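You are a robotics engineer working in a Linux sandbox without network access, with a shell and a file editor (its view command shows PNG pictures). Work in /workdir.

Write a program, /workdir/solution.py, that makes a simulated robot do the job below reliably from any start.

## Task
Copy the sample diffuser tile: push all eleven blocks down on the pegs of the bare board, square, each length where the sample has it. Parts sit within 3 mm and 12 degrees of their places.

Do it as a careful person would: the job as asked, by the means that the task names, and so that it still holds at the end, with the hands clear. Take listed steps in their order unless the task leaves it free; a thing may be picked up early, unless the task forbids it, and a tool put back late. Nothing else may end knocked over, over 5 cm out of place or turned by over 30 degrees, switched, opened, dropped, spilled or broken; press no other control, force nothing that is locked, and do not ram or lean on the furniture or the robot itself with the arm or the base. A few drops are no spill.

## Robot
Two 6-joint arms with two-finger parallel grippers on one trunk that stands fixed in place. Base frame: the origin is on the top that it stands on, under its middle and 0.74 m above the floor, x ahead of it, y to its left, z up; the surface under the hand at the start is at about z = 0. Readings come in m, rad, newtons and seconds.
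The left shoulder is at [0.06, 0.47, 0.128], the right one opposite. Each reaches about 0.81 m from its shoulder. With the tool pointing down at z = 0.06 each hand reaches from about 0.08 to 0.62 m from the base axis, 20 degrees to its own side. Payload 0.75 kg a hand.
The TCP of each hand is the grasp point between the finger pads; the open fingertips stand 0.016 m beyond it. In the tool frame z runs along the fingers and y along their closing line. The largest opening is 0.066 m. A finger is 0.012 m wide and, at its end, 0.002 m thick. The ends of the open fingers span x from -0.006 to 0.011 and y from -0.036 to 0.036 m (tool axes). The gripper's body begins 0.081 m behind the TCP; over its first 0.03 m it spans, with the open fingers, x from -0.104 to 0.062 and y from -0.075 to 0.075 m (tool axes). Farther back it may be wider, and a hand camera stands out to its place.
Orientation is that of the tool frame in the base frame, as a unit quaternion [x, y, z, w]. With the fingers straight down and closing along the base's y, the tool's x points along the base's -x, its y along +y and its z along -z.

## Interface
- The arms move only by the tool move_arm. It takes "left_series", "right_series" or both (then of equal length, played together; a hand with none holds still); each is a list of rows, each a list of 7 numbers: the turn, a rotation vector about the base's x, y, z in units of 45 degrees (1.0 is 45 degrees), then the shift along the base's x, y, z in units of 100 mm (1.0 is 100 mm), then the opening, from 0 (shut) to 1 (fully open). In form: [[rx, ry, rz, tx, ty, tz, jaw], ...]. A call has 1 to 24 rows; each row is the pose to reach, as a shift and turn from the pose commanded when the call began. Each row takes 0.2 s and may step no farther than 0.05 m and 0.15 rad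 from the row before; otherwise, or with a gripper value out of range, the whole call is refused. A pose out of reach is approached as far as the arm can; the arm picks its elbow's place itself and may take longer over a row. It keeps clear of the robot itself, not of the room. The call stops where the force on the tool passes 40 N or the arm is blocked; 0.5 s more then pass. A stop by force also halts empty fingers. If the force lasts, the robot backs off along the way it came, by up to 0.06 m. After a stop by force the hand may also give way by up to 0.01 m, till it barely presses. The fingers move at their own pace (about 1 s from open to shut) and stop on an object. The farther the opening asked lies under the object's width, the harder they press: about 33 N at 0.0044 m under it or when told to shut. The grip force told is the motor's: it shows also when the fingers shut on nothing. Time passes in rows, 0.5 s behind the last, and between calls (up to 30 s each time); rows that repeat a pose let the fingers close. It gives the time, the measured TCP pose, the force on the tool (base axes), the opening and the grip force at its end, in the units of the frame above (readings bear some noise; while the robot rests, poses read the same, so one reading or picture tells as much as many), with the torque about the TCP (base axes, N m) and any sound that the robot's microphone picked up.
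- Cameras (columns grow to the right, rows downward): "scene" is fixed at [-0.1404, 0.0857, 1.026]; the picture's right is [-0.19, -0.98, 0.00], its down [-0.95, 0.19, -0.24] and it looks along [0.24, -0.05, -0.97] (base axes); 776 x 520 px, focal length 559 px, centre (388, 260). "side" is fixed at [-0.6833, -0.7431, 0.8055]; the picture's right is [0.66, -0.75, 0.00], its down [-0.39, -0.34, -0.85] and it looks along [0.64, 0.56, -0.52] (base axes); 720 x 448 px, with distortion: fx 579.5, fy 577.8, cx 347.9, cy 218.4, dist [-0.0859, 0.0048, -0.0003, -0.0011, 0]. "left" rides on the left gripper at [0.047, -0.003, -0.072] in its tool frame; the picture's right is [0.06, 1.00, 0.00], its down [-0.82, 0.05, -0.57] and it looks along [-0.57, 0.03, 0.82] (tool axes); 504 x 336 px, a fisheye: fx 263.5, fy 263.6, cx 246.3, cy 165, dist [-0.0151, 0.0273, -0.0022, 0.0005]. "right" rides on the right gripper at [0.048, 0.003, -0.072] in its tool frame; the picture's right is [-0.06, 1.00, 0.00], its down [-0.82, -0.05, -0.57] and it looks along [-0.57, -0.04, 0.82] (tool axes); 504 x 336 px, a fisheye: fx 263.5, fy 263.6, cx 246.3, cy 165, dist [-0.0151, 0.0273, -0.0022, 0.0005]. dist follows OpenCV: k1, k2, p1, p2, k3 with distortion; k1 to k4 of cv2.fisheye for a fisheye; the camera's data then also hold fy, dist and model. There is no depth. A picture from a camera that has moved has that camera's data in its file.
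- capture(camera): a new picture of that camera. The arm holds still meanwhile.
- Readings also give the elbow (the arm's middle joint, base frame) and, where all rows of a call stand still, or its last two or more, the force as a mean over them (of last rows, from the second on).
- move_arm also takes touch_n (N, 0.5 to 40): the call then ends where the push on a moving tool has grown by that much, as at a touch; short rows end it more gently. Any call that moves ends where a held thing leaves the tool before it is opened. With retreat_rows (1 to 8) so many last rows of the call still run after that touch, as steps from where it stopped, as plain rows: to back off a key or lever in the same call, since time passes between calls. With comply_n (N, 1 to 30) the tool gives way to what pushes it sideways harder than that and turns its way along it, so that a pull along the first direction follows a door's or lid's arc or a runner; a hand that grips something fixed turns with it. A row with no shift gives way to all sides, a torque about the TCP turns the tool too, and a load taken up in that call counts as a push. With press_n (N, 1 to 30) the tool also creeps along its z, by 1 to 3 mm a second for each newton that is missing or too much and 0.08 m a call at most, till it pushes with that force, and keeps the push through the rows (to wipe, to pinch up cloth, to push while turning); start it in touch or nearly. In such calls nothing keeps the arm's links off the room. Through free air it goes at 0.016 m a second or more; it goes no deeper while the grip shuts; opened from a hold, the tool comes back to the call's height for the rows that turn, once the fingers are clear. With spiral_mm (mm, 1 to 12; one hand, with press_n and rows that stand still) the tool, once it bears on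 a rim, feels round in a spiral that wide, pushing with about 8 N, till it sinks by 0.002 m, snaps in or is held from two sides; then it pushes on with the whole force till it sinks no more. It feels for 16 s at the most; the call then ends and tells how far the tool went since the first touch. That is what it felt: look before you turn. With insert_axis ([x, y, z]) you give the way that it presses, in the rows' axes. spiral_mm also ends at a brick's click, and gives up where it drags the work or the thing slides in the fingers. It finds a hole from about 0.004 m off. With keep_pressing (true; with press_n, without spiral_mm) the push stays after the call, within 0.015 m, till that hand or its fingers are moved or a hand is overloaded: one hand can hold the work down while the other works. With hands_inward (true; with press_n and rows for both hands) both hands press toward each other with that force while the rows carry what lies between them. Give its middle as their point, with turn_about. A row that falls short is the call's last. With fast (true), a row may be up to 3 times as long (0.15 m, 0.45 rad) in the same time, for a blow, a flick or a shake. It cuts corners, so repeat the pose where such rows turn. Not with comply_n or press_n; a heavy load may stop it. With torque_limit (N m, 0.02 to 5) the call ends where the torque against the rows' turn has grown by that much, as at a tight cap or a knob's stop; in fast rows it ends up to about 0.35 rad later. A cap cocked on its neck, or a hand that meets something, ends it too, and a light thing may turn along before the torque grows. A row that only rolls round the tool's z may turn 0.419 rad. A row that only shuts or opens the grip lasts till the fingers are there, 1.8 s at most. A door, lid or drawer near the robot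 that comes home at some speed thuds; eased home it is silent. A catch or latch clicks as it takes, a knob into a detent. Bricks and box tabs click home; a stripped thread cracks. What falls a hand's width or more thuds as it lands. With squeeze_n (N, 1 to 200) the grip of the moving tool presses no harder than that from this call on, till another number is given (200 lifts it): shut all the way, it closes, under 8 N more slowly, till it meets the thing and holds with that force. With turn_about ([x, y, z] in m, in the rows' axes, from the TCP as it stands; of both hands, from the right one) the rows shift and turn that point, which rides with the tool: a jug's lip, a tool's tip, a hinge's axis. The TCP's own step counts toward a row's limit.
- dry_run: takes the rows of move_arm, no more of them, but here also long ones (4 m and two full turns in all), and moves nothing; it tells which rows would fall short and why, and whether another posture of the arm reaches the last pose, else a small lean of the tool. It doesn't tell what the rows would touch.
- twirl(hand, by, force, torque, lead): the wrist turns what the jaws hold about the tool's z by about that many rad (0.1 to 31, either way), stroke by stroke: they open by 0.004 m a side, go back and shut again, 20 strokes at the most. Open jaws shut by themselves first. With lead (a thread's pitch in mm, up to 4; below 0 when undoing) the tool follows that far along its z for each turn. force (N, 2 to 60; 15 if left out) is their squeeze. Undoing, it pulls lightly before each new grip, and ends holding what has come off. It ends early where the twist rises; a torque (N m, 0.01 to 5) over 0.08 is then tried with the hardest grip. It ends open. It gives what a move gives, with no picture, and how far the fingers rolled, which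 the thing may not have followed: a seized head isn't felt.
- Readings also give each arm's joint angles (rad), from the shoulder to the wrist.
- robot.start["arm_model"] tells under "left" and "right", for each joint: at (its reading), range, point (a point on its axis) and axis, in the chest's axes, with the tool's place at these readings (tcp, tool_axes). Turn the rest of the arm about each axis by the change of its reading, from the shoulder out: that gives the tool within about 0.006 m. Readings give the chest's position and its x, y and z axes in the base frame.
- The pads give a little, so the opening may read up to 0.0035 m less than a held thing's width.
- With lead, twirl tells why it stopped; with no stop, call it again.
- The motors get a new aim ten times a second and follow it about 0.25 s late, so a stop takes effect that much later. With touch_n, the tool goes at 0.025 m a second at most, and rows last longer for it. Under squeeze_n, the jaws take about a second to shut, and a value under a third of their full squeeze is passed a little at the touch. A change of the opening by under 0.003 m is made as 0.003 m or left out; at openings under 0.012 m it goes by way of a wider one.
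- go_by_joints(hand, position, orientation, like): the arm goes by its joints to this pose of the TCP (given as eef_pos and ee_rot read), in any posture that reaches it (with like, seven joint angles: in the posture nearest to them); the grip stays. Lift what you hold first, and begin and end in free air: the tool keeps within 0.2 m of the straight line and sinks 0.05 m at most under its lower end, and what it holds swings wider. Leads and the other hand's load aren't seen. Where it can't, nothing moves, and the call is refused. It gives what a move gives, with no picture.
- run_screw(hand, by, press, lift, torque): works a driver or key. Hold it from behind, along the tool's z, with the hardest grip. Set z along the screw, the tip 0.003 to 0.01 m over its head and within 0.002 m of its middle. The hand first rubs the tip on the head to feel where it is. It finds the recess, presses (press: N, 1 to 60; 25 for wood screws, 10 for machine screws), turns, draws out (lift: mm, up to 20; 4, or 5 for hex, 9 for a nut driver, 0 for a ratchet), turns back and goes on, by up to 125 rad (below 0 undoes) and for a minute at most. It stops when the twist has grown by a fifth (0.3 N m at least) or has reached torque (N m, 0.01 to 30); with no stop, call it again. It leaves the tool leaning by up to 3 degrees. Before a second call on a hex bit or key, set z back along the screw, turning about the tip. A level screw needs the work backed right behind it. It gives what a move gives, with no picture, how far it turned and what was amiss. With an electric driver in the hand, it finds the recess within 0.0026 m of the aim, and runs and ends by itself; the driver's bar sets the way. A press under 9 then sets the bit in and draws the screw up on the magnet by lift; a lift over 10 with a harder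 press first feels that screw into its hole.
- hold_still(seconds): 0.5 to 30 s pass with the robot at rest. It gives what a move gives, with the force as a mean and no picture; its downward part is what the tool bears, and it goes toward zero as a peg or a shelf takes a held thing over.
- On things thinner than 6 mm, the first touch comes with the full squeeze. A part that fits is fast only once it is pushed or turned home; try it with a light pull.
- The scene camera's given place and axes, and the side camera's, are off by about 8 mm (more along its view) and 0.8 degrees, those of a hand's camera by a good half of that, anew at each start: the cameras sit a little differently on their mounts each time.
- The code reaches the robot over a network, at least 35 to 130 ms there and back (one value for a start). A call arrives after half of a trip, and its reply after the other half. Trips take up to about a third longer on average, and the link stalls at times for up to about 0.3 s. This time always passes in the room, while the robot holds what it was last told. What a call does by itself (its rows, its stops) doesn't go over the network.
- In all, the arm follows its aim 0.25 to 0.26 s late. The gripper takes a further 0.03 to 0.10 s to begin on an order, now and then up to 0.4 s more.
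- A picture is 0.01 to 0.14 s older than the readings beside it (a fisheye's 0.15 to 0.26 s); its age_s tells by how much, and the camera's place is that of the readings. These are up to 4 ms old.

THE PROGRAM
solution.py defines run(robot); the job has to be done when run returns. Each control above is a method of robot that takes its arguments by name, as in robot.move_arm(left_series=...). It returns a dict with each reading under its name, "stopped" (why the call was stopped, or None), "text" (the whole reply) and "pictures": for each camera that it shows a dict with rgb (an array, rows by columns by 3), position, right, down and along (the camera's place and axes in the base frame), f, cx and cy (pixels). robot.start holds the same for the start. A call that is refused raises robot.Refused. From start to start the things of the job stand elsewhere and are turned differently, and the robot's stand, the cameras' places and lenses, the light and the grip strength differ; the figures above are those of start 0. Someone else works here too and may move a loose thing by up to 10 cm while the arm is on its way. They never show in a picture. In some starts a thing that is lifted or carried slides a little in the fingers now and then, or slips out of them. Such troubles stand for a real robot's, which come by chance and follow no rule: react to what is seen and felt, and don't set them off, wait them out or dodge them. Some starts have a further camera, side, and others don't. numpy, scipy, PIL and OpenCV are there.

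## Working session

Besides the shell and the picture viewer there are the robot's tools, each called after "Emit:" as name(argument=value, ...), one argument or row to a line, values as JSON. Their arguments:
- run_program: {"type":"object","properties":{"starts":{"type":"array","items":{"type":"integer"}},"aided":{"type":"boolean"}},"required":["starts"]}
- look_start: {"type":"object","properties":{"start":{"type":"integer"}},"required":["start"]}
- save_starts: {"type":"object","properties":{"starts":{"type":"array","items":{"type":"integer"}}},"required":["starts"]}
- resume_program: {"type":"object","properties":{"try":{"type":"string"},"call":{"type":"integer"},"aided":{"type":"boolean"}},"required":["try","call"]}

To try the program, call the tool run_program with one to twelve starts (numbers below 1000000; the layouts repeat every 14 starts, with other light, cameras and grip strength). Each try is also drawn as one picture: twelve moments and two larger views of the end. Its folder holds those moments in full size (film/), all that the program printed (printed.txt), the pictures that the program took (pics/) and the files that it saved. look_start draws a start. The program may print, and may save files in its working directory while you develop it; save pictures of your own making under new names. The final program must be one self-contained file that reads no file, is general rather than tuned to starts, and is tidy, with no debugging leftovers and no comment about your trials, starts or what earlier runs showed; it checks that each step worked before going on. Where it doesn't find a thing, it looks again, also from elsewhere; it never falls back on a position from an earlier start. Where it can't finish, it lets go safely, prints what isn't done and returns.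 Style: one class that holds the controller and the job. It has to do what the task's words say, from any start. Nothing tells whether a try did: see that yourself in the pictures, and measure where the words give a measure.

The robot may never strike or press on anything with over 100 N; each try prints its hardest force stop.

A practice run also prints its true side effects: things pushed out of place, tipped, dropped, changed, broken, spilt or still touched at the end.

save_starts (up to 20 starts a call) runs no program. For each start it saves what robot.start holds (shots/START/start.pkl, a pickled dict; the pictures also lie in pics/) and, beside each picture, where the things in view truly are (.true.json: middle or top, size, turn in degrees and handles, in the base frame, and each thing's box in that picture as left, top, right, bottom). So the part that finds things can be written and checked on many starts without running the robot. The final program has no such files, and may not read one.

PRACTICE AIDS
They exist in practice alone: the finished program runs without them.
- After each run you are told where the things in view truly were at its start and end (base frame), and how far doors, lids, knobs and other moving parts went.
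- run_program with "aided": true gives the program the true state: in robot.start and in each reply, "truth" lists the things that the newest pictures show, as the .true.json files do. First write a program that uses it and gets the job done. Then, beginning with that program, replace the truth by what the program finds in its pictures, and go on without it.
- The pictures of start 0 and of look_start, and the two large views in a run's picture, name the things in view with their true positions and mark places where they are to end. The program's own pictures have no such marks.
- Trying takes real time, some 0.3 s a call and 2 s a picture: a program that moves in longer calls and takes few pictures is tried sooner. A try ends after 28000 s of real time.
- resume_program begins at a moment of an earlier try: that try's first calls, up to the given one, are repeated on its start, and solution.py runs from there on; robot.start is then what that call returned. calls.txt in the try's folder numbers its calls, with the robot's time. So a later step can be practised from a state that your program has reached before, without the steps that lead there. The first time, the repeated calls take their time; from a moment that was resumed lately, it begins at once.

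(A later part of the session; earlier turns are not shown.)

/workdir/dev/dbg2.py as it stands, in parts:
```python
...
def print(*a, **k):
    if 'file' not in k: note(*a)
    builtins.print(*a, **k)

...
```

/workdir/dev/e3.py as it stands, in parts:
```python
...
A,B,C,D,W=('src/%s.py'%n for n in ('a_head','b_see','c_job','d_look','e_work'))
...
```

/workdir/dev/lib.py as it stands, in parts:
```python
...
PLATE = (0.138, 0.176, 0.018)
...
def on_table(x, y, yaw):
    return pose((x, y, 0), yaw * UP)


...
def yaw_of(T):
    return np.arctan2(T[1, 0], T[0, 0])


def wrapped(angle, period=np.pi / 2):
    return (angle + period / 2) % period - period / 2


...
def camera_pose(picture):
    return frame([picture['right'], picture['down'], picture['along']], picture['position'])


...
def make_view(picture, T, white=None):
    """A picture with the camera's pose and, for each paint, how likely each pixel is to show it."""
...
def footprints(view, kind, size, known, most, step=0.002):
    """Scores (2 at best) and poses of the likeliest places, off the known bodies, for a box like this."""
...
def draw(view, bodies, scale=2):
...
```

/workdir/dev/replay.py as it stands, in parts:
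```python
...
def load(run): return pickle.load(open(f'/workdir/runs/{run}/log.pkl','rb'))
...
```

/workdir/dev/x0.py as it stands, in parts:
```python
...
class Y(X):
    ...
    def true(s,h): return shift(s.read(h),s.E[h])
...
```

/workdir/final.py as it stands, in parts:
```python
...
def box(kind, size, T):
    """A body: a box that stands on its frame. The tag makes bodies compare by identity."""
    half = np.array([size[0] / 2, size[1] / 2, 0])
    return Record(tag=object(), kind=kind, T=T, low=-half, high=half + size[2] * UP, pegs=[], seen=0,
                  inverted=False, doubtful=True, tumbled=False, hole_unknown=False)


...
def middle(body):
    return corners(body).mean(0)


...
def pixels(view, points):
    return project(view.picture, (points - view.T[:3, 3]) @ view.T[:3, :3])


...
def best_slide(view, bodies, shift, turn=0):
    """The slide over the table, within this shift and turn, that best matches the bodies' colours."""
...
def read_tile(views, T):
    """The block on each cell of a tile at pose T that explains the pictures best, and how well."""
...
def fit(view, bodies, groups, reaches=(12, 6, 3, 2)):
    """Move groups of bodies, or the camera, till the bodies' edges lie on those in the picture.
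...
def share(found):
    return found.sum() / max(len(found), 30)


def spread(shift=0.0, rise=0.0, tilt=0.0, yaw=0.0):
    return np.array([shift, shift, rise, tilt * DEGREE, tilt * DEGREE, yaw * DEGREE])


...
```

View /workdir/tmp/v.png

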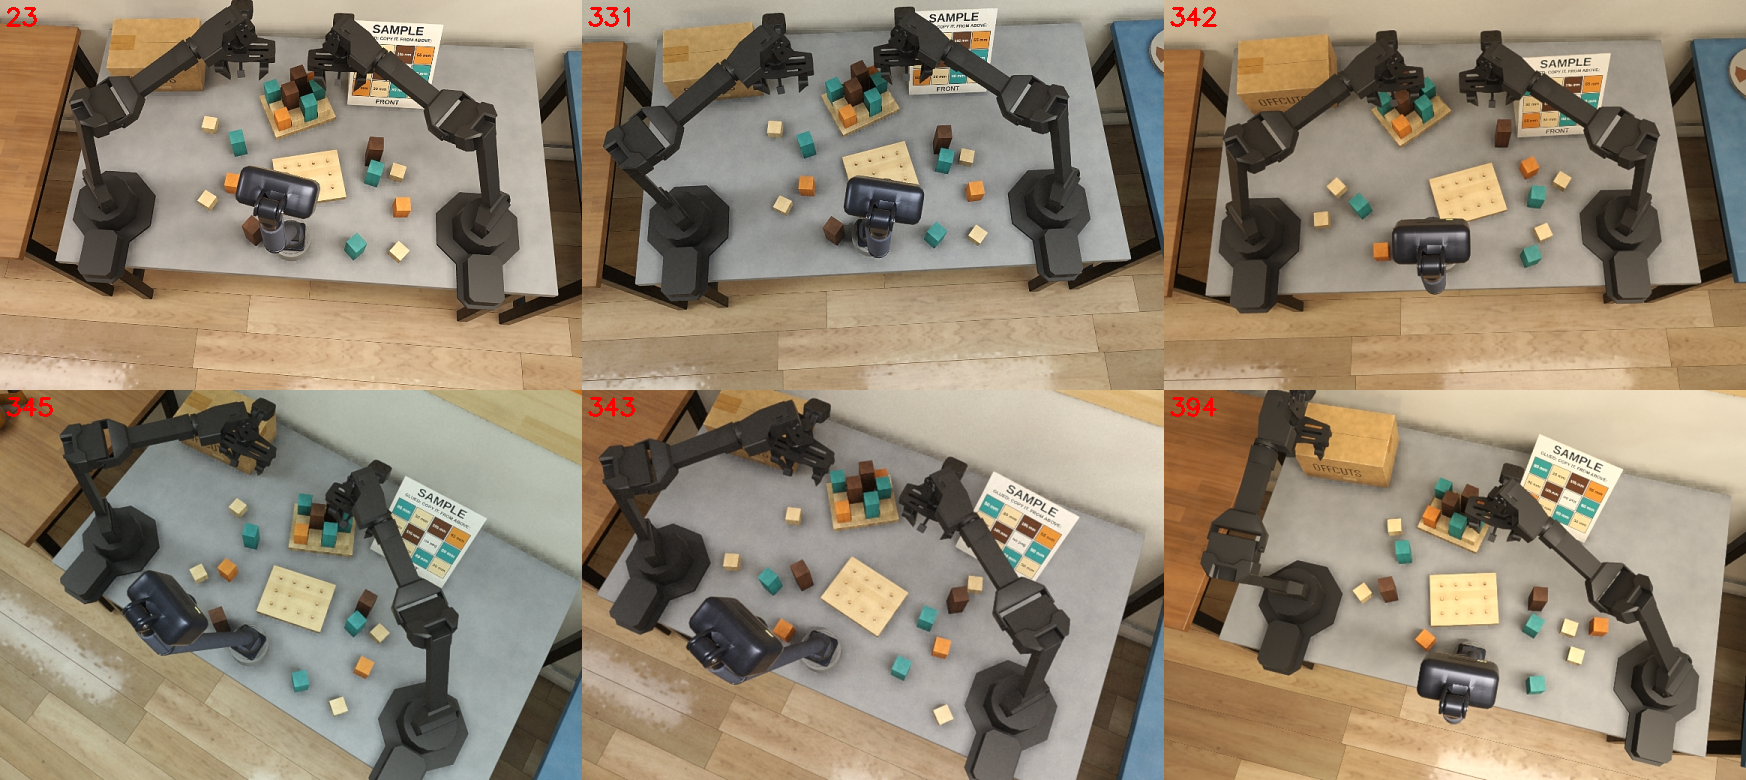

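```bash
cd /workdir; cat > tmp/t98.py <<'E'
import json,numpy as np
for n in list(range(14))+[300,301,302]:
    T=json.load(open(f'shots/{n}/pics/000_scene.true.json'))['things']
    print(n,[(t['name'][:6],t['centre'][:2],t['yaw']) for t in T if 'block' not in t['name']])
E
python3 tmp/t98.py; cat dev/dbg.py dev/dbg2.py; ls runs | wc -l; ls runs/049_start200/pics | head -12; cat runs/049_start200/calls.txt | head -24 | cut -c1-120
```

```text
0 [('pegged', [0.162, -0.006], -65.0), ('sample', [0.391, -0.04], -83.0), ('sample', [0.441, -0.312], -100.0), ('offcut', [0.5, 0.408], -86.0)]
1 [('pegged', [0.159, -0.03], -79.0), ('sample', [0.402, 0.076], -82.0), ('sample', [0.395, -0.314], -57.0), ('offcut', [0.5, 0.408], -86.0)]
2 [('pegged', [0.158, 0.051], -74.0), ('sample', [0.49, -0.141], -103.0), ('sample', [0.377, 0.121], -101.0), ('offcut', [0.5, 0.458], -86.0)]
3 [('pegged', [0.159, -0.049], -114.0), ('sample', [0.4, 0.008], -126.0), ('offcut', [0.5, 0.408], -86.0), ('sample', [0.393, -0.321], -109.0)]
4 [('pegged', [0.165, -0.069], -96.0), ('sample', [0.362, 0.056], -81.0), ('sample', [0.49, -0.238], -61.0), ('offcut', [0.5, 0.408], -86.0)]
5 [('pegged', [0.153, -0.06], -97.0), ('sample', [0.428, 0.094], -56.0), ('offcut', [0.5, 0.408], -86.0), ('sample', [0.456, -0.253], -79.0)]
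6 [('pegged', [0.156, -0.073], -75.0), ('sample', [0.407, 0.076], -54.0), ('sample', [0.402, -0.324], -88.0), ('offcut', [0.5, 0.408], -86.0)]
7 [('pegged', [0.175, -0.04], -102.0), ('sample', [0.417, 0.072], -58.0), ('sample', [0.453, -0.326], -99.0), ('offcut', [0.5, 0.408], -86.0)]
8 [('pegged', [0.151, -0.057], -81.0), ('sample', [0.425, 0.0], -68.0), ('sample', [0.346, -0.262], -92.0), ('offcut', [0.5, 0.408], -86.0)]
9 [('pegged', [0.174, -0.034], -77.0), ('sample', [0.386, 0.011], -65.0), ('sample', [0.484, -0.237], -90.0), ('offcut', [0.5, 0.408], -86.0)]
10 [('pegged', [0.167, -0.049], -93.0), ('sample', [0.342, -0.032], -88.0), ('sample', [0.4, -0.275], -103.0), ('offcut', [0.5, 0.408], -86.0)]
11 [('pegged', [0.178, -0.035], -63.0), ('sample', [0.422, 0.076], -69.0), ('sample', [0.393, -0.313], -128.0), ('offcut', [0.5, 0.408], -86.0)]
12 [('pegged', [0.149, -0.01], -103.0), ('sample', [0.446, 0.011], -60.0), ('sample', [0.41, -0.275], -92.0), ('offcut', [0.5, 0.408], -86.0)]
13 [('pegged', [0.169, 0.008], -107.0), ('sample', [0.368, 0.039], -107.0), ('sample', [0.411, -0.281], -65.0), ('offcut', [0.5, 0.458], -86.0)]
300 [('pegged', [0.156, -0.073], -75.0), ('sample', [0.407, 0.076], -54.0), ('sample', [0.402, -0.324], -88.0), ('offcut', [0.5, 0.408], -86.0)]
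301 [('pegged', [0.175, -0.04], -102.0), ('sample', [0.417, 0.072], -58.0), ('sample', [0.453, -0.326], -99.0), ('offcut', [0.5, 0.408], -86.0)]
302 [('pegged', [0.151, -0.057], -81.0), ('sample', [0.425, 0.0], -68.0), ('sample', [0.346, -0.262], -92.0), ('offcut', [0.5, 0.408], -86.0)]

# ======================================================================= development only
import copy, pickle, time, traceback
np.set_printoptions(precision=2, suppress=True, linewidth=220)
U = np.array([1e3, 1e3, 1e3, 57.3, 57.3, 57.3])
TRACE = open('trace.txt', 'w')
def note(*a):
    print(*a, file=TRACE, flush=True)

class Proxy:
    def __init__(s, robot):
        s.r = robot; s.start = robot.start; s.Refused = robot.Refused; s.log = [('start', {}, robot.start)]; s.n = 0
        s.truth = robot.start.get('truth')
        if len(robot.start.get('pictures') or {}) < 3:
            first = pickle.load(open('/workdir/shots/%d/start.pkl' % START, 'rb'))
            s.start = {**first, **{k: v for k, v in robot.start.items() if k not in ('pictures', 'arm_model')}}; s.log[0] = ('start', {}, s.start)
    def __getattr__(s, name):
        def call(**kw):
            try:
                rep = getattr(s.r, name)(**kw)
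            except s.r.Refused as e:
                note('REFUSED', name, e); raise
            s.n += 1
            s.log.append((name, kw, rep))
            if rep.get('truth'): s.truth = rep['truth']
            if rep.get('stopped'): note(s.n, 'STOPPED', rep['stopped'])
            extra = [l for l in rep['text'].split('\n') if not l.startswith(('clock', 'left_', 'right_', 'chest', 'taken', 'stops so far', 'stopped in', 'truth')) and 'joints allow' not in l and 'every row is in reach' not in l]
            if extra: note(s.n, name, [x[:150] for x in extra])
            return rep
        return call

def true_bodies(truth):
    B = []
    for t in truth:
        if 'board' in t['name']:
            B.insert(0, box('beige', PLATE, on_table(*t['centre'][:2], wrapped(np.radians(t['yaw'] + 90), np.pi))))
        if 'block' in t['name'] and t['tilt'] < 5:
            kind = [k for k, l in LENGTH.items() if abs(l - t['size'][2]) < .002]
            if kind: B.append(block(kind[0], on_table(*t['centre'][:2], np.radians(t['yaw']))))
    return B

def draw(view, bodies, scale=2):
    im = cv2.resize(view.picture['rgb'][..., ::-1], None, fx=scale, fy=scale, interpolation=cv2.INTER_CUBIC)
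    if not bodies: return im
    bodies = [Record(**{**vars(b), 'kind': 'beige' if b.kind == 'card' else b.kind}) for b in bodies]
    v = Record(**vars(view)); e = fit(v, bodies, [(None, v.T[:3, 3], spread())], (2,))
    for p, f in zip(e.spots, e.found):
        cv2.circle(im, tuple(int(x) for x in np.round(((p + .5) * scale - .5) * 16)), 16, (0, 255, 0) if f else (0, 0, 255), -1, cv2.LINE_AA, 4)
    return im

def plain(x):
    if isinstance(x, Record): return {'_r': {k: plain(v) for k, v in vars(x).items() if k != 'tag'}}
    if isinstance(x, dict): return {k: plain(v) for k, v in x.items()}
    if isinstance(x, list): return [plain(v) for v in x]
    return x

def unplain(x):
    if isinstance(x, dict) and '_r' in x: return Record(tag=object(), **{k: unplain(v) for k, v in x['_r'].items()})
    if isinstance(x, dict): return {k: unplain(v) for k, v in x.items()}
    if isinstance(x, list): return [unplain(v) for v in x]
    return x

import os
START = int(os.getcwd().split('start')[-1]) if 'start' in os.getcwd() else -1
FORCE = []
DROPS = eval(open('/workdir/dev/drops.txt').read()).get(START, []) if os.path.exists('/workdir/dev/drops.txt') else []
SHIFTS = eval(open('/workdir/dev/shifts.txt').read()).get(START, []) if os.path.exists('/workdir/dev/shifts.txt') else []
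POKES = eval(open('/workdir/dev/pokes.txt').read()).get(START, [])
RESUME = eval(open('/workdir/dev/resume.txt').read())
RNG = np.random.default_rng(abs(START))
class Dev(TileBuilder):
    states = {}
    def state(s): return copy.deepcopy(plain({k: v for k, v in vars(s).items() if k not in ('robot', 'cell', 'whole')}))
    def look(s, arm):
        s.states[s.robot.n + 1] = s.state()
        t = time.process_time(); v = super().look(arm); t = time.process_time() - t
        E = gap(s.tool(arm), forward(arm, arm.q[None])[0][0]) * U
        txt = ''
        if arm.held and getattr(s, 'cell', None) is not None:
            o = s.offset(arm, s.cell)
            txt = 'off %s z %.1f tilt %.1f yaw %.1f | held %.2f foot %s' % (o.place * 1e3, o.height * 1e3, o.tilt * 57.3, o.yaw * 57.3, arm.held.seen, arm.grip[:3, 3] * 1e3)
        elif arm.held: txt = 'held %.2f foot %s low %.1f' % (arm.held.seen, arm.grip[:3, 3] * 1e3, corners(block(arm.held.kind, s.tool(arm) @ arm.grip))[:, 2].min() * 1e3)
        elif getattr(s, 'aimed', None):
            b, h = s.aimed; txt = 'pick err %s seen %.2f hole %.2f' % (gap(s.tool(arm), unrolled(b) @ h) * U, b.seen, hole_shade(v, b))
        note(s.robot.n, arm.name[0], 'm %.2f/%d b%.2f' % (v.match, len(v.edges.found), v.tile_match), 'E', E.round(1), txt, 'F', arm.force.round(), '%.1fs' % t)
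        im = draw(v, s.tile() + s.loose)
        if arm.held:
            v2 = Record(**vars(v)); v2.T = s.tool(arm) @ arm.mount
            for p in pixels(v2, apply(s.tool(arm) @ arm.grip, outline(arm.held, v2, 4)[0])):
                cv2.circle(im, tuple(int(x) for x in np.round(((p + .5) * 2 - .5) * 16)), 16, (255, 0, 255), -1, cv2.LINE_AA, 4)
        cv2.imwrite('f%03d.jpg' % s.robot.n, im)
        return v
    def steer(s, arm, cell, height, place=(0, 0), free=True):
        note('    steer %.1f %.1f z %.1f' % (place[0] * 1e3, place[1] * 1e3, height * 1e3)); super().steer(arm, cell, height, place, free)
    def take_stock(s, view):
        super().take_stock(view)
        note(s.robot.n, 'stock', [(b.kind[:2] + '-' * (not standing(b)) + '*' * b.tumbled, *(middle(b) * 1e3).round().astype(int).tolist()) for b in s.loose])
        cv2.imwrite('s%03d.jpg' % s.robot.n, draw(view, s.bodies()))
    def survey(s):
        super().survey()
        note('pattern', ' '.join(s.pattern.get(c, '-')[:2] for c in range(12)), 'scenery', len(s.scenery()), 'carton', [b.T[:2, 3] * 1e3 for b in s.carton], 'mounts', [(a.mount - a.told_mount)[:3, 3] * 1e3 for a in s.arms])
    def next_move(s):
        for kind in list(FORCE):
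            if next(filter(s.open_cells, LENGTH)) == kind and len(s.open_cells(kind)) == 1:
                FORCE.remove(kind); [b for b in s.loose if b.kind == kind][0].inverted = True
        t = time.process_time(); m = super().next_move(); c = m.cell
        note('== move', m.arm.name, m.block.kind, m.block.T[:2, 3] * 1e3, 'cell', c, 'cost %.1f' % m.cost, 'pitch %.0f tip %.0f' % (np.degrees(np.arccos(-m.hold[2, 2])), np.degrees(np.arccos(min(1, np.abs(m.hold[:2, 1]).max())))), '%.1fs' % (time.process_time() - t))
        if c is None: note('   target', m.target[:3, 3] * 1e3, 'axis', m.target[:3, 2])
        return m
    def pick(s, arm, body, hold):
        s.aimed = (body, hold); s.cell = None
        try: super().pick(arm, body, hold)
        finally: s.aimed = None
        note(s.robot.n, 'gripped', arm.opening, s.robot.log[-1][2][arm.name + '_grip_force'])
    def advance(s):
        if not POKES: return super().advance()
        if POKES[0] == 'end': s.pattern = {}; return
        if POKES[0] == 'fail': POKES.pop(0); raise RuntimeError('resumed')
        if POKES[0] == 'ok': POKES.pop(0); return
        where = POKES.pop(0); G = gripper_points(OPENING)
        if not isinstance(where, str): arm, T = s.arms[where[0]], frame(np.array(where[1])[:3, :3].T, np.array(where[1])[:3, 3]); where = 0
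        for _ in range(20000 * bool(where)):
            arm = s.arms[RNG.integers(2)]
            c = np.array([0, 0, 0]) if where == 'mast' else arm.points[0] * (1, 1, 0)
            T = pose(c + (RNG.uniform(-.1, .2), RNG.uniform(-.2, .2), RNG.uniform(.08, .22)), RNG.uniform(-3.1, 3.1) * UP) @ DOWN @ pose(rotation=(RNG.uniform(-.3, .3), RNG.uniform(-.7, .7), 0))
            P = apply(T, G)
            if -0.02 < room(arm, T, G) < -0.005 and (P[:, 2] - relief(s.bodies(), .02)(P)).min() > .02 and inverse(arm, T[None])[1][0] and T[1, 3] * arm.side > 0: break
        note('POKE', where, arm.name, T[:3, 3] * 1e3, T[:3, 2], 'room %.0f' % (1e3 * room(arm, T, G)))
        s.make_way(arm); s.travel(arm, T)
        raise RuntimeError('poke reached')
    def seat(s, arm, cell, *a):
        if len(s.seated) in DROPS:
            DROPS.remove(len(s.seated)); top = max([LENGTH[o.kind] for o in s.seated.values()] + [PEG_HEIGHT])
            goal = raised(a[0], top + 0.035) @ invert(arm.grip)
            way = s.route(arm, s.tool(arm), goal, apply(arm.grip @ invert(arm.held.T), corners(arm.held)))
            k = int(RNG.choice([1, 2, 3, 4, 6, 10, 15, 25])); note('drop at', k)
            s.glide(arm, *way[:k + 1])
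            try: s.glide(arm, shifted(s.tool(arm), np.r_[RNG.uniform(-.015, .015, 2), 0.012, RNG.uniform(-.3, .3, 3)]))
            except RuntimeError: pass
            arm.held = None; s.set_opening(arm, OPENING)
            raise RuntimeError('dropped on purpose')
        if len(s.seated) in SHIFTS:
            SHIFTS.remove(len(s.seated)); old = s.board.T
            for _ in range(200):
                r, w = RNG.uniform(.015, .1), RNG.uniform(0, 6.3)
                s.move_tile(shifted(old, np.r_[r * np.cos(w), r * np.sin(w), 0, 0, 0, RNG.uniform(-.3, .3)]))
                t = s.board.T @ invert(old) @ a[0]
                if vacant(apply(s.board.T, CELLS), s.loose + s.scenery(), 0.035).all() and np.isfinite(s.rate(arm, (t @ invert(arm.grip))[None], s.bodies(), .001, .05)[0]):
                    a = (t,); note('shift', gap(s.board.T, old) * U); break
                s.move_tile(old)
        s.cell = cell
        try: super().seat(arm, cell, *a)
        finally: s.cell = None
        note(s.robot.n, 'seated', cell, 'seen %.2f' % s.seated[cell].seen, 'friction', arm.friction.T.ravel() * 1e3)

import builtins
def print(*a, **k):
    if 'file' not in k: note(*a)
    builtins.print(*a, **k)

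def run(robot):
    r = Proxy(robot); j = Dev(r)
    if START in RESUME:
        old = unplain(pickle.load(open('/workdir/runs/%s/log.pkl' % RESUME[START], 'rb'))['end']); old.pop('aimed', None)
        vars(j).update(old); j.take_readings(robot.start); DROPS.clear()
        for a in j.arms: a.balks = 0; a.tried = a.tried[:len(a.tried) - 18 * a.balks]; j.reset_aim(a)
        Dev.clear_hands = Dev.survey = lambda s: None; POKES.append('fail')
    try:
        j.build(); r.capture(camera='scene')
    except Exception:
        note(traceback.format_exc()); builtins.print(traceback.format_exc()[-600:])
    finally:
        pickle.dump(dict(log=r.log, states=j.states, end=j.state()), open('log.pkl', 'wb'))
166
000_left.json
000_left.png
000_right.json
000_right.png
000_scene.json
000_scene.png
000_side.json
000_side.png
006_scene.json
006_scene.png
009_left.json
009_left.png
1 0.8 s go_by_joints
2 4.1 s move_arm
3 4.9 s go_by_joints
4 8.8 s move_arm
5 8.8 s capture
6 20.6 s move_arm
7 20.7 s capture
8 25.2 s move_arm
9 28.9 s move_arm
10 29.0 s capture
11 32.4 s move_arm
12 32.5 s capture
13 35.0 s move_arm
14 37.0 s move_arm
15 37.1 s capture
16 43.5 s move_arm
17 43.7 s dry_run
18 48.7 s move_arm
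19 48.7 s capture
20 50.1 s move_arm
21 50.2 s capture
22 51.3 s move_arm
23 51.4 s capture
24 53.1 s move_arm
```

```bash
cd /workdir; cat > dev/parked.py <<'E'
"""the first scene picture of each start with the arms parked"""
import sys,glob,os,json,re; sys.path.insert(0,'/workdir/dev')
from lib import *
import builtins; print=builtins.print
def pic(path):
    d=json.load(open(path+'.json')); d['rgb']=cv2.imread(path+'.png')[...,::-1].copy(); return d
def dataset():
    out={}
    for d in sorted(glob.glob('/workdir/runs/*_start*')):
        n=int(d.split('start')[-1])
        ps=[p for p in sorted(glob.glob(d+'/pics/*_scene.png')) if 3<=int(os.path.basename(p)[:3])<=9]
        if ps and int(os.path.basename(d)[:3])>=5: out[n]=ps[0][:-4]
    return out
def truth(n):
    T=json.load(open(f'/workdir/shots/{n%14}/pics/000_scene.true.json'))['things']
    g=lambda s:[t for t in T if s in t['name']][0]
    f=lambda t:on_table(*t['centre'][:2],wrapped(np.radians(t['yaw']+90),np.pi))
    return f(g('pegged')),f(g('sample diffuser')),T
def off(A,B): return 1e3*np.linalg.norm((A-B)[:2,3]), abs(np.degrees(wrapped(yaw_of(A)-yaw_of(B),np.pi)))
E
cat > tmp/t99.py <<'E'
import sys; sys.path.insert(0,'/workdir/dev')
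from parked import *
from multiprocessing import Pool
def one(a):
    n,p=a; P=pic(p); v=make_view(P,camera_pose(P)); B,S,_=truth(n)
    c=footprints(v,'kit',PLATE,[],5,0.004)
    return n,[(round(float(s),2),'S' if off(T,S)[0]<60 else 'B' if off(T,B)[0]<60 else '-') for s,T in c]
if __name__=='__main__':
    cv2.setNumThreads(1); D=dataset(); print(len(D))
    with Pool(2) as p: R=p.map(one,sorted(D.items()))
    import collections
    print(collections.Counter([''.join(k for _,k in r) for n,r in R]))
    for n,r in R:
        if 'S' not in [k for _,k in r[:2]]: print(n,r)
E
time python3 tmp/t99.py
```

```text
52
Counter({'BS---': 45, 'B-S--': 6, 'S-B--': 1})
67 [(1.83, 'B'), (1.2, '-'), (1.04, 'S'), (0.72, '-'), (0.57, '-')]
78 [(1.82, 'B'), (1.03, '-'), (1.01, 'S'), (0.73, '-'), (0.66, '-')]
88 [(1.81, 'B'), (1.1, '-'), (1.09, 'S'), (0.58, '-'), (0.55, '-')]
89 [(1.8, 'B'), (1.23, '-'), (1.11, 'S'), (0.98, '-'), (0.72, '-')]
105 [(1.76, 'B'), (1.07, '-'), (0.99, 'S'), (0.75, '-'), (0.57, '-')]
204 [(1.78, 'B'), (0.96, '-'), (0.85, 'S'), (0.79, '-'), (0.67, '-')]
real	0m16.699s
user	0m28.618s
sys	0m0.685s
```

```bash
cd /workdir; for d in runs/*_start*; do echo $(basename $d) $(ls $d/pics 2>/dev/null | grep scene.png | sed -n 2p); done | awk '{split($1,a,"_"); r[a[1]]=r[a[1]]" "substr(a[2],6)":"substr($2,1,3)} END{for(k in r) print k, r[k]}' | sort | cut -c1-150; df -h /workdir | tail -1
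```

```text
002  2:
003  2:
004  0:
005  0: 3: 5:
006  12:
007  1:
010  1:
011  15:
012  0: 1:
013  14:
014  14:
015  14:
016  14:
017  14:
018  14:
019  14:
020  1: 14:
021  1: 10: 2: 3: 4: 5: 6: 7: 8: 9:
022  2:
023  0: 1: 13: 2: 3: 4: 5: 7:
024  18: 23: 25:
025  20: 22: 24: 26: 27: 28: 29: 30: 31: 33: 35: 39:
026  22: 33: 42:
027  3:
028  20: 22: 33: 42:
029  22: 33: 42:
030  54: 55: 56: 57: 58: 59: 60: 61: 62: 63: 64: 65:
031  0: 1: 2: 3: 4: 5: 6: 7: 8: 9:
032  0: 1: 2: 3: 4: 5: 6: 7: 8: 9:
033  0: 17: 2: 21: 23: 3:
034  2:006 21:006
035  21:
036  21:064
037  66:006 67:006 68:006 69:006 70:006 71:006 72:006 73:006 74:006 75:006 76:006 77:006
038  78:006 79:006 80:006 81:006 82:006 83:006 84:006 85:006 86:006 87:006 88:006 89:006
039  0:
040  10:006 11:006 12:006 13:006 14:006 15:006 16:006 17:006
041  12:006 14:006 15:006 17:006
042  0:006 5:006
043  4:006
044  12:547
045  15:651
046  100:006 101:006 102:006 103:006 104:006 105:006 106:006 107:006
048  107:117
049  200:006 201:006 202:006 203:006 204:006 205:006 206:006
/dev/vda        252G   13G   70G  15% /
```

```bash
cd /workdir; ls -la runs/*/log.pkl | awk '{print $9,int($5/1e6)}' | sed 's#runs/##; s#/log.pkl##' | tr '\n' ';'; echo
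cat > tmp/t100.py <<'E'
import sys; sys.path.insert(0,'/workdir/dev')
from parked import *
D={n:pic(p) for n,p in dataset().items()}
for f in sorted(glob.glob('/workdir/runs/0[23]*/log.pkl'))[::-1]:
    n=int(f.split('start')[-1].split('/')[0])
    if n in D: continue
    try: L=pickle.load(open(f,'rb'))['log']
    except Exception as e: print(f,e); continue
    for i,(name,kw,rep) in enumerate(L[:9]):
        if name=='capture' and kw['camera']=='scene': D[n]=rep['pictures']['scene']; break
print(len(D),sorted(D)); pickle.dump(D,open('/workdir/tmp/parked.pkl','wb'))
E
python3 tmp/t100.py
```

```text
003_start2 6;004_start0 21;005_start0 3;005_start3 3;005_start5 3;006_start12 39;007_start1 22;010_start1 34;012_start0 0;012_start1 0;013_start14 4;021_start2 28;021_start3 40;021_start4 15;021_start5 33;029_start33 36;033_start2 14;034_start2 114;034_start21 83;036_start21 93;038_start78 85;038_start79 94;038_start80 83;038_start81 101;038_start82 98;038_start83 101;038_start84 80;038_start85 82;038_start86 102;038_start87 79;038_start88 88;038_start89 105;040_start10 132;040_start11 139;040_start12 36;040_start13 40;040_start14 139;040_start15 128;040_start16 131;040_start17 131;041_start12 108;041_start14 148;041_start15 96;041_start17 119;042_start0 23;042_start5 22;043_start4 15;044_start12 28;045_start15 37;046_start100 214;046_start101 161;046_start102 131;046_start103 153;046_start104 137;046_start105 131;046_start106 144;046_start107 69;048_start107 21;
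54 [0, 2, 3, 4, 5, 10, 11, 12, 13, 14, 15, 16, 17, 21, 33, 66, 67, 68, 69, 70, 71, 72, 73, 74, 75, 76, 77, 78, 79, 80, 81, 82, 83, 84, 85, 86, 87, 88, 89, 100, 101, 102, 103, 104, 105, 106, 107, 200, 201, 202, 203, 204, 205, 206]
```

```bash
cd /workdir; cat > tmp/t101.py <<'E'
import sys,time; sys.path.insert(0,'/workdir/dev')
from parked import *
from multiprocessing import Pool
D=pickle.load(open('/workdir/tmp/parked.pkl','rb'))
def cands(view,most):
    tiles=[]
    for (_, T), turn in itertools.product(footprints(view, 'kit', PLATE, [], most, 0.004), (0, np.pi / 2)):
        T = on_table(*T[:2, 3], wrapped(yaw_of(T) + turn, np.pi))
        tile = [box('beige', PLATE, best_slide(view, [box('kit', PLATE, T)], 0.045, 20) @ T)]
        for _ in range(2):
            tile = read_tile([view], tile[0].T)[1]
            edges = fit(view, tile, [(tile, middle(tile[0]), spread(0.01, yaw=8))])
        tiles.append((read_tile([view], tile[0].T)[0], share(edges.found), tile))
    return tiles
def one(n):
    P=D[n]; v=make_view(P,camera_pose(P)); B,S,_=truth(n); t=time.process_time()
    c=cands(v,4); t=time.process_time()-t
    good=[(m*s*s,m,s) for m,s,T in c if off(T[0].T,S)[0]<35 and off(T[0].T,S)[1]<5]
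    bad=[(m*s*s,m,s,off(T[0].T,S)[0]) for m,s,T in c if not(off(T[0].T,S)[0]<35 and off(T[0].T,S)[1]<5)]
    return n,max(good,default=(0,0,0)),max(bad),max([b for b in bad if b[3]>100]),t
if __name__=='__main__':
    cv2.setNumThreads(1)
    with Pool(2) as p: R=p.map(one,sorted(D))
    R.sort(key=lambda r:r[1][0]/r[2][0])
    for r in R[:10]: print(r[0],np.array(r[1]),np.array(r[2]),np.array(r[3]),'%.1f'%r[4])
    print('good share',np.percentile([r[1][2] for r in R],[0,5,50]),'merit',np.percentile([r[1][1] for r in R],[0,5,50]),'far bad',np.percentile([r[3][0] for r in R],[50,95,100]))
E
time python3 tmp/t101.py
```

```text
15 [0 0 0] [ 611.56 1154.06    0.73   42.55] [ 22.68 136.25   0.41 311.28] 2.9
76 [1192.49 1325.63    0.95] [ 892.4  1173.19    0.87   42.1 ] [ 37.1  802.68   0.21 104.08] 2.7
83 [1088.62 1304.13    0.91] [ 683.15 1043.57    0.81   30.77] [ 39.47 290.51   0.37 309.63] 2.7
105 [1027.51 1426.69    0.85] [ 637.18 1209.33    0.73   33.22] [ 43.08 398.41   0.33 477.74] 3.1
89 [1093.94 1291.18    0.92] [ 675.06 1125.44    0.77   28.29] [ 51.74 395.82   0.36 423.41] 2.7
67 [1027.68 1293.88    0.89] [ 632.49 1121.07    0.75   28.27] [ 59.91 308.59   0.44 388.18] 3.0
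5 [1038.06 1227.33    0.92] [ 637.11 1044.56    0.78   36.04] [ 46.69 384.68   0.35 409.85] 2.6
10 [ 967.62 1260.26    0.88] [ 591.22 1052.78    0.75   13.46] [ 37.53 275.82   0.37 267.91] 2.7
68 [1145.48 1296.89    0.94] [ 687.98 1132.51    0.78   30.62] [ 36.23 462.14   0.28 350.73] 2.7
202 [1191.85 1298.8     0.96] [ 711.54 1122.78    0.8    26.99] [ 30.85 313.     0.31 481.16] 2.7
good share [0.   0.87 0.93] merit [   0.   1052.76 1236.35] far bad [36.67 69.72 75.49]
real	1m23.645s
user	2m35.812s
sys	0m0.626s
```

```bash
cd /workdir; cat > tmp/t102.py <<'E'
import sys; sys.path.insert(0,'/workdir/tmp')
from t101 import *
n=int(sys.argv[1]); P=D[n]; v=make_view(P,camera_pose(P)); B,S,_=truth(n)
print(P['position'],P['f'],S[:2,3],np.degrees(yaw_of(S)))
c=cands(v,4)
for m,s,T in c: print(round(float(m)),round(s,2),T[0].T[:2,3]*1e3,round(np.degrees(yaw_of(T[0].T))),' '.join(b.kind[:2] for b in T[1:]))
b=box('beige',PLATE,footprints(v,'beige',PLATE,[],1,0.003)[0][1]); print('board',off(b.T,B),(b.T-B)[:2,3]*1e3)
T=max(c,key=lambda x:x[0]*x[1]**2)[2]
im=draw(v,T,3); c=(pixels(v,S[:3,3])*3).astype(int)
cv2.imwrite('/workdir/tmp/v.png',im[max(c[1]-300,0):c[1]+300,max(c[0]-400,0):c[0]+400])
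E
python3 tmp/t102.py 15; grep pattern runs/04[01]_start15/trace.txt
```

```text
[-0.058, 0.0642, 0.9802] 605.6 [0.4  0.08] 7.999999999999998
0 0.36 [127.87 -17.79] 12 be be be be be be be be be be be be
0 0.25 [143.27   4.73] -78 be be be be be be be be be be be be
1154 0.73 [362.33  91.38] 9 te be br or be br br te or be te be
899 0.62 [383.82  76.9 ] -81 be or te be be br br te be be br be
136 0.41 [445.36 384.25] 5 or or or or or or or or be be be be
127 0.37 [465.78 367.39] -84 or or or be or or or be or or or be
114 0.29 [ 377.38 -321.69] 28 be be be or be br be te be te be be
124 0.23 [ 371.05 -318.82] -87 or te be be be br te be be be be be
board (np.float64(34.88552708502482), np.float64(1.069826848941909)) [-31.  16.]
runs/040_start15/trace.txt:pattern te be br or be br - te or be te be scenery 17 carton [array([489.26, 404.87])] mounts [array([-6.75,  0.21,  2.47]), array([-4.22, -0.85,  3.97])]
runs/041_start15/trace.txt:pattern te be br or be br - te or be te be scenery 17 carton [array([489.06, 404.65])] mounts [array([-6.75,  0.21,  2.47]), array([-4.22, -0.85,  3.97])]
```

View /workdir/tmp/v.png

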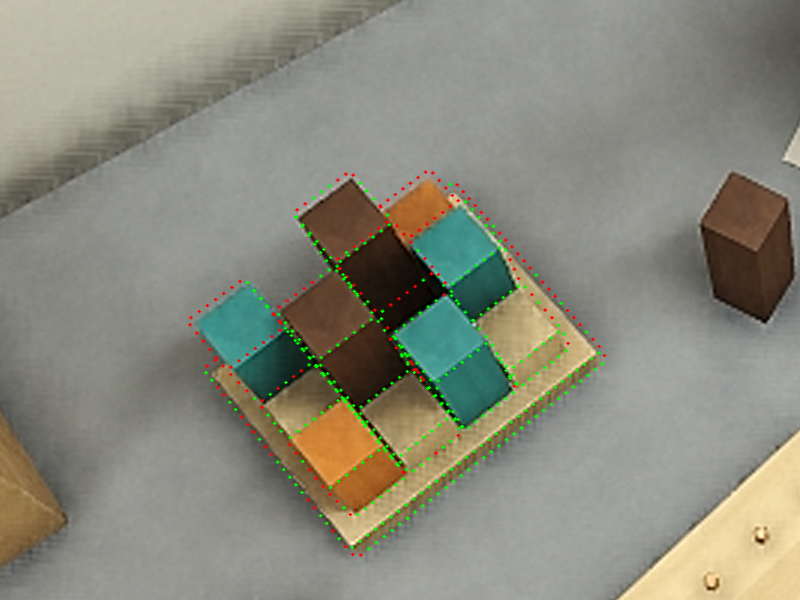

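```bash
cd /workdir; cat > tmp/t103.py <<'E'
import sys; sys.path.insert(0,'/workdir/tmp')
from t101 import *
def one(n):
    P=D[n]; v=make_view(P,camera_pose(P)); B,S,_=truth(n)
    T=max(cands(v,4),key=lambda x:x[0]*x[1]**2)[2]
    out=[]
    for s,Tb in footprints(v,'beige',PLATE,T,3,0.003):
        b=box('beige',PLATE,Tb); fit(v,[b],[([b],middle(b),spread(.005,yaw=5))]); out.append((float(s),b.seen,*off(b.T,B)))
    return n,out,[x.T for x in T],[x.kind for x in T]
if __name__=='__main__':
    cv2.setNumThreads(1)
    with Pool(2) as p: R=p.map(one,sorted(D))
    pickle.dump(R,open('/workdir/tmp/samples.pkl','wb'))
    R.sort(key=lambda r:r[1][0][0])
    for r in R[:5]: print(r[0],np.array(r[1]).round(2).tolist())
    R.sort(key=lambda r:r[1][0][1])
    for r in R[:8]: print(r[0],np.array(r[1]).round(2).tolist())
    print('others',np.max([o[:2] for r in R for o in r[1] if o[2]>80],0))
E
time python3 tmp/t103.py; python3 - <<'E'
import cv2,numpy as np
ims=[cv2.imread(f'/workdir/runs/049_start{n}/pics/{k}.png') for n in (200,201) for k in ('009_left','013_right')]
cv2.imwrite('/workdir/tmp/v.png',np.vstack([np.hstack(ims[:2]),np.hstack(ims[2:])]))
E
```

```text
205 [[0.69, 0.49, 17.76, 0.39], [0.66, 0.6, 528.99, 82.22], [0.61, 0.5, 430.58, 75.18]]
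104 [[1.7, 1.0, 11.46, 0.11], [0.71, 0.35, 549.01, 77.54], [0.66, 0.39, 379.66, 11.21]]
83 [[1.73, 0.98, 2.6, 0.05], [0.75, 0.66, 537.96, 68.35], [0.58, 0.35, 505.45, 84.59]]
201 [[1.73, 1.0, 24.83, 0.33], [0.68, 0.48, 576.02, 79.0], [0.64, 0.4, 368.6, 17.55]]
10 [[1.74, 0.93, 15.7, 0.81], [0.67, 0.66, 523.99, 83.04], [0.63, 0.41, 394.86, 75.65]]
205 [[0.69, 0.49, 17.76, 0.39], [0.66, 0.6, 528.99, 82.22], [0.61, 0.5, 430.58, 75.18]]
105 [[1.75, 0.74, 16.38, 0.15], [0.67, 0.58, 529.86, 15.29], [0.63, 0.48, 490.12, 88.74]]
4 [[1.85, 0.82, 4.78, 0.7], [0.68, 0.44, 536.96, 79.05], [0.55, 0.48, 389.74, 34.1]]
15 [[1.84, 0.85, 34.9, 1.46], [0.75, 0.68, 503.65, 5.94], [0.43, 0.24, 565.13, 15.31]]
87 [[1.84, 0.89, 14.79, 0.44], [0.79, 0.41, 408.4, 6.65], [0.52, 0.86, 534.87, 62.13]]
2 [[1.8, 0.9, 7.61, 0.13], [0.71, 0.52, 493.59, 78.55], [0.67, 0.4, 401.53, 28.56]]
85 [[1.82, 0.91, 4.86, 0.31], [0.99, 0.69, 354.98, 22.2], [0.46, 0.8, 525.81, 83.24]]
11 [[1.8, 0.91, 15.39, 1.8], [0.7, 0.53, 394.5, 65.18], [0.68, 0.57, 506.39, 24.32]]
others [0.99 0.86]
real	1m52.173s
user	3m16.897s
sys	0m0.836s
```

View /workdir/tmp/v.png

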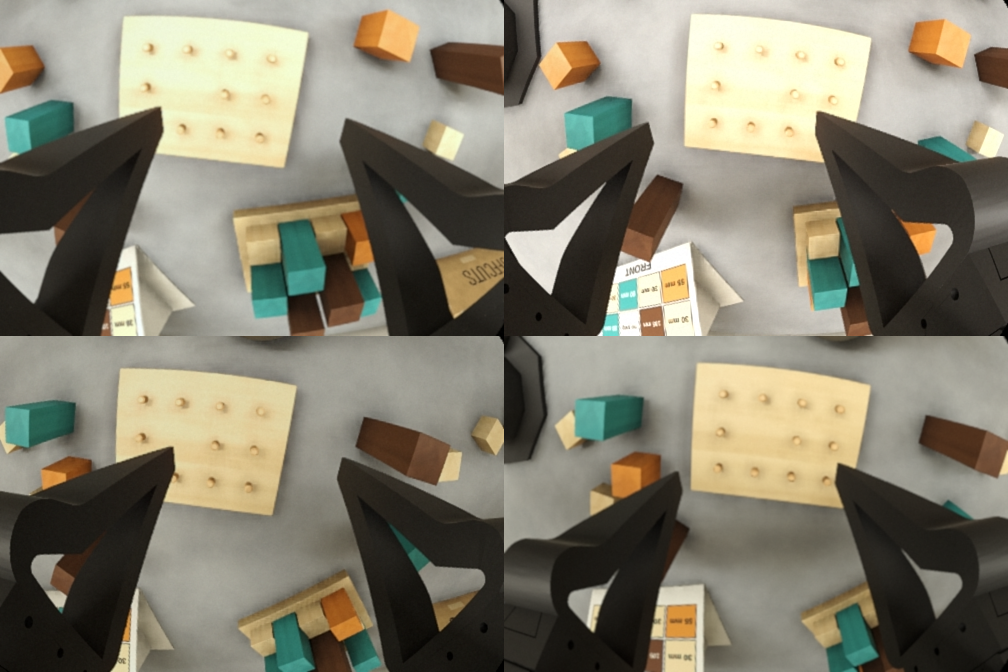

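```bash
cd /workdir; for f in runs/0{30,31,32,38,40,46}*/trace.txt; do grep -E "^[0-9]+ [lr] m " $f | head -2 | awk '{printf "%s ", substr($5,2)}'; echo; done | awk 'NF==2{a=$1<$2?$1:$2; print a}' | sort -n | head -12 | tr '\n' ' '; echo; grep -h "board is not" runs/0[34]*/trace.txt | sort | uniq -c
```

```text
0.29 0.93 0.94 0.94 0.94 0.95 0.95 0.95 0.95 0.95 0.95 0.95 
     22 Trouble: the board is not where it was
```

```bash
cd /workdir; for f in runs/0{30,31,32,38,40,46}*/trace.txt; do grep -E "^[0-9]+ [lr] m " $f | head -2 | grep "b0.29" | sed "s#^#$f #"; done; grep -c "board is not where" runs/0[34]*/trace.txt | grep -v ":0"
```

```text
runs/046_start100/trace.txt 10 r m 0.58/601 b0.29 E [-20.8  14.3   4.8   3.1   2.   -2.6]  F [-1. -5. -2.] 1.0s
runs/032_start0/trace.txt:2
runs/032_start1/trace.txt:1
runs/032_start2/trace.txt:4
runs/032_start3/trace.txt:3
runs/033_start0/trace.txt:2
runs/033_start2/trace.txt:1
runs/033_start3/trace.txt:4
runs/034_start2/trace.txt:3
runs/038_start86/trace.txt:1
runs/041_start15/trace.txt:1
```

```bash
cd /workdir; head -14 runs/046_start100/trace.txt | cut -c1-260; python3 - <<'E'
import cv2,numpy as np
ims=[cv2.resize(cv2.imread(f'/workdir/runs/046_start100/f{k:03d}.jpg'),None,fx=.8,fy=.8,interpolation=cv2.INTER_AREA) for k in (7,10)]
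cv2.imwrite('/workdir/tmp/v.png',np.hstack(ims))
E
```

```text
5 stock [('br', 194, -129, 53), ('be', 78, -254, 15), ('br', 133, 253, 52), ('te', -21, -165, 40), ('be', 146, -226, 15), ('or', 164, -297, 27), ('te', 125, -132, 40), ('or', 30, 129, 27), ('be', 320, 289, 15), ('te', 246, 242, 40), ('be', 118, 324, 15)]
7 l m 0.96/554 b0.97 E [-2.9 -0.3  1.7 -0.5 -2.4  1.7]  F [-1.  2. -2.] 0.2s
10 r m 0.58/601 b0.29 E [-20.8  14.3   4.8   3.1   2.   -2.6]  F [-1. -5. -2.] 1.0s
12 r m 0.00/0 b0.00 E [-2.6  8.8  0.8  4.8 -0.9 -0.9]  F [1. 1. 1.] 0.4s
15 l m 0.00/0 b0.00 E [ 8.2 -0.3  7.9 -0.1 -2.4  2. ]  F [ 2. -1.  1.] 0.5s
pattern te be br or be br - te or be te be scenery 17 carton [array([523.08, 458.9 ])] mounts [array([-5.21,  1.81,  1.65]), array([ 1.86, -3.7 , -6.67])]
== move left beige [332.21 282.42] cell 4 cost 2.1 pitch 0 tip 0 1.2s
18 l m 1.00/245 b0.00 E [17.1  1.   0.9 -0.8 -2.8  1.4] pick err [ 7.64  1.58 63.04 -0.78 -0.56  1.04] seen 1.00 hole -0.00 F [-2.  1. -0.] 0.1s
20 l m 0.32/218 b0.00 E [17.3  0.1  0.4 -0.9 -2.8  1.3] pick err [-2.07  0.04 28.61 -0.04  0.4  -0.1 ] seen 0.00 hole 0.01 F [-0.  0.  0.] 0.6s
20 stock [('br', 205, -135, 52), ('be', 89, -262, 15), ('br', 145, 245, 52), ('te', -12, -176, 40), ('be', 156, -233, 15), ('or', 175, -304, 27), ('te', 132, -141, 40), ('or', 42, 121, 27), ('te', 258, 235, 40), ('be', 130, 315, 15), ('be-*', 357, 345, 8)]
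Trouble: the beige block is not as it was
23 stock [('br', 205, -135, 52), ('be', 89, -262, 15), ('br', 145, 245, 52), ('te', -12, -176, 40), ('be', 156, -233, 15), ('or', 175, -304, 27), ('te', 132, -141, 40), ('or', 42, 121, 27), ('te', 258, 235, 40), ('be', 130, 315, 15), ('be-*', 357, 345, 8)]
== move left beige [361.66 330.57] cell None cost 6.3 pitch 35 tip 0 1.3s
   target [300. 330.   0.] axis [ 0. -0.  1.]
```

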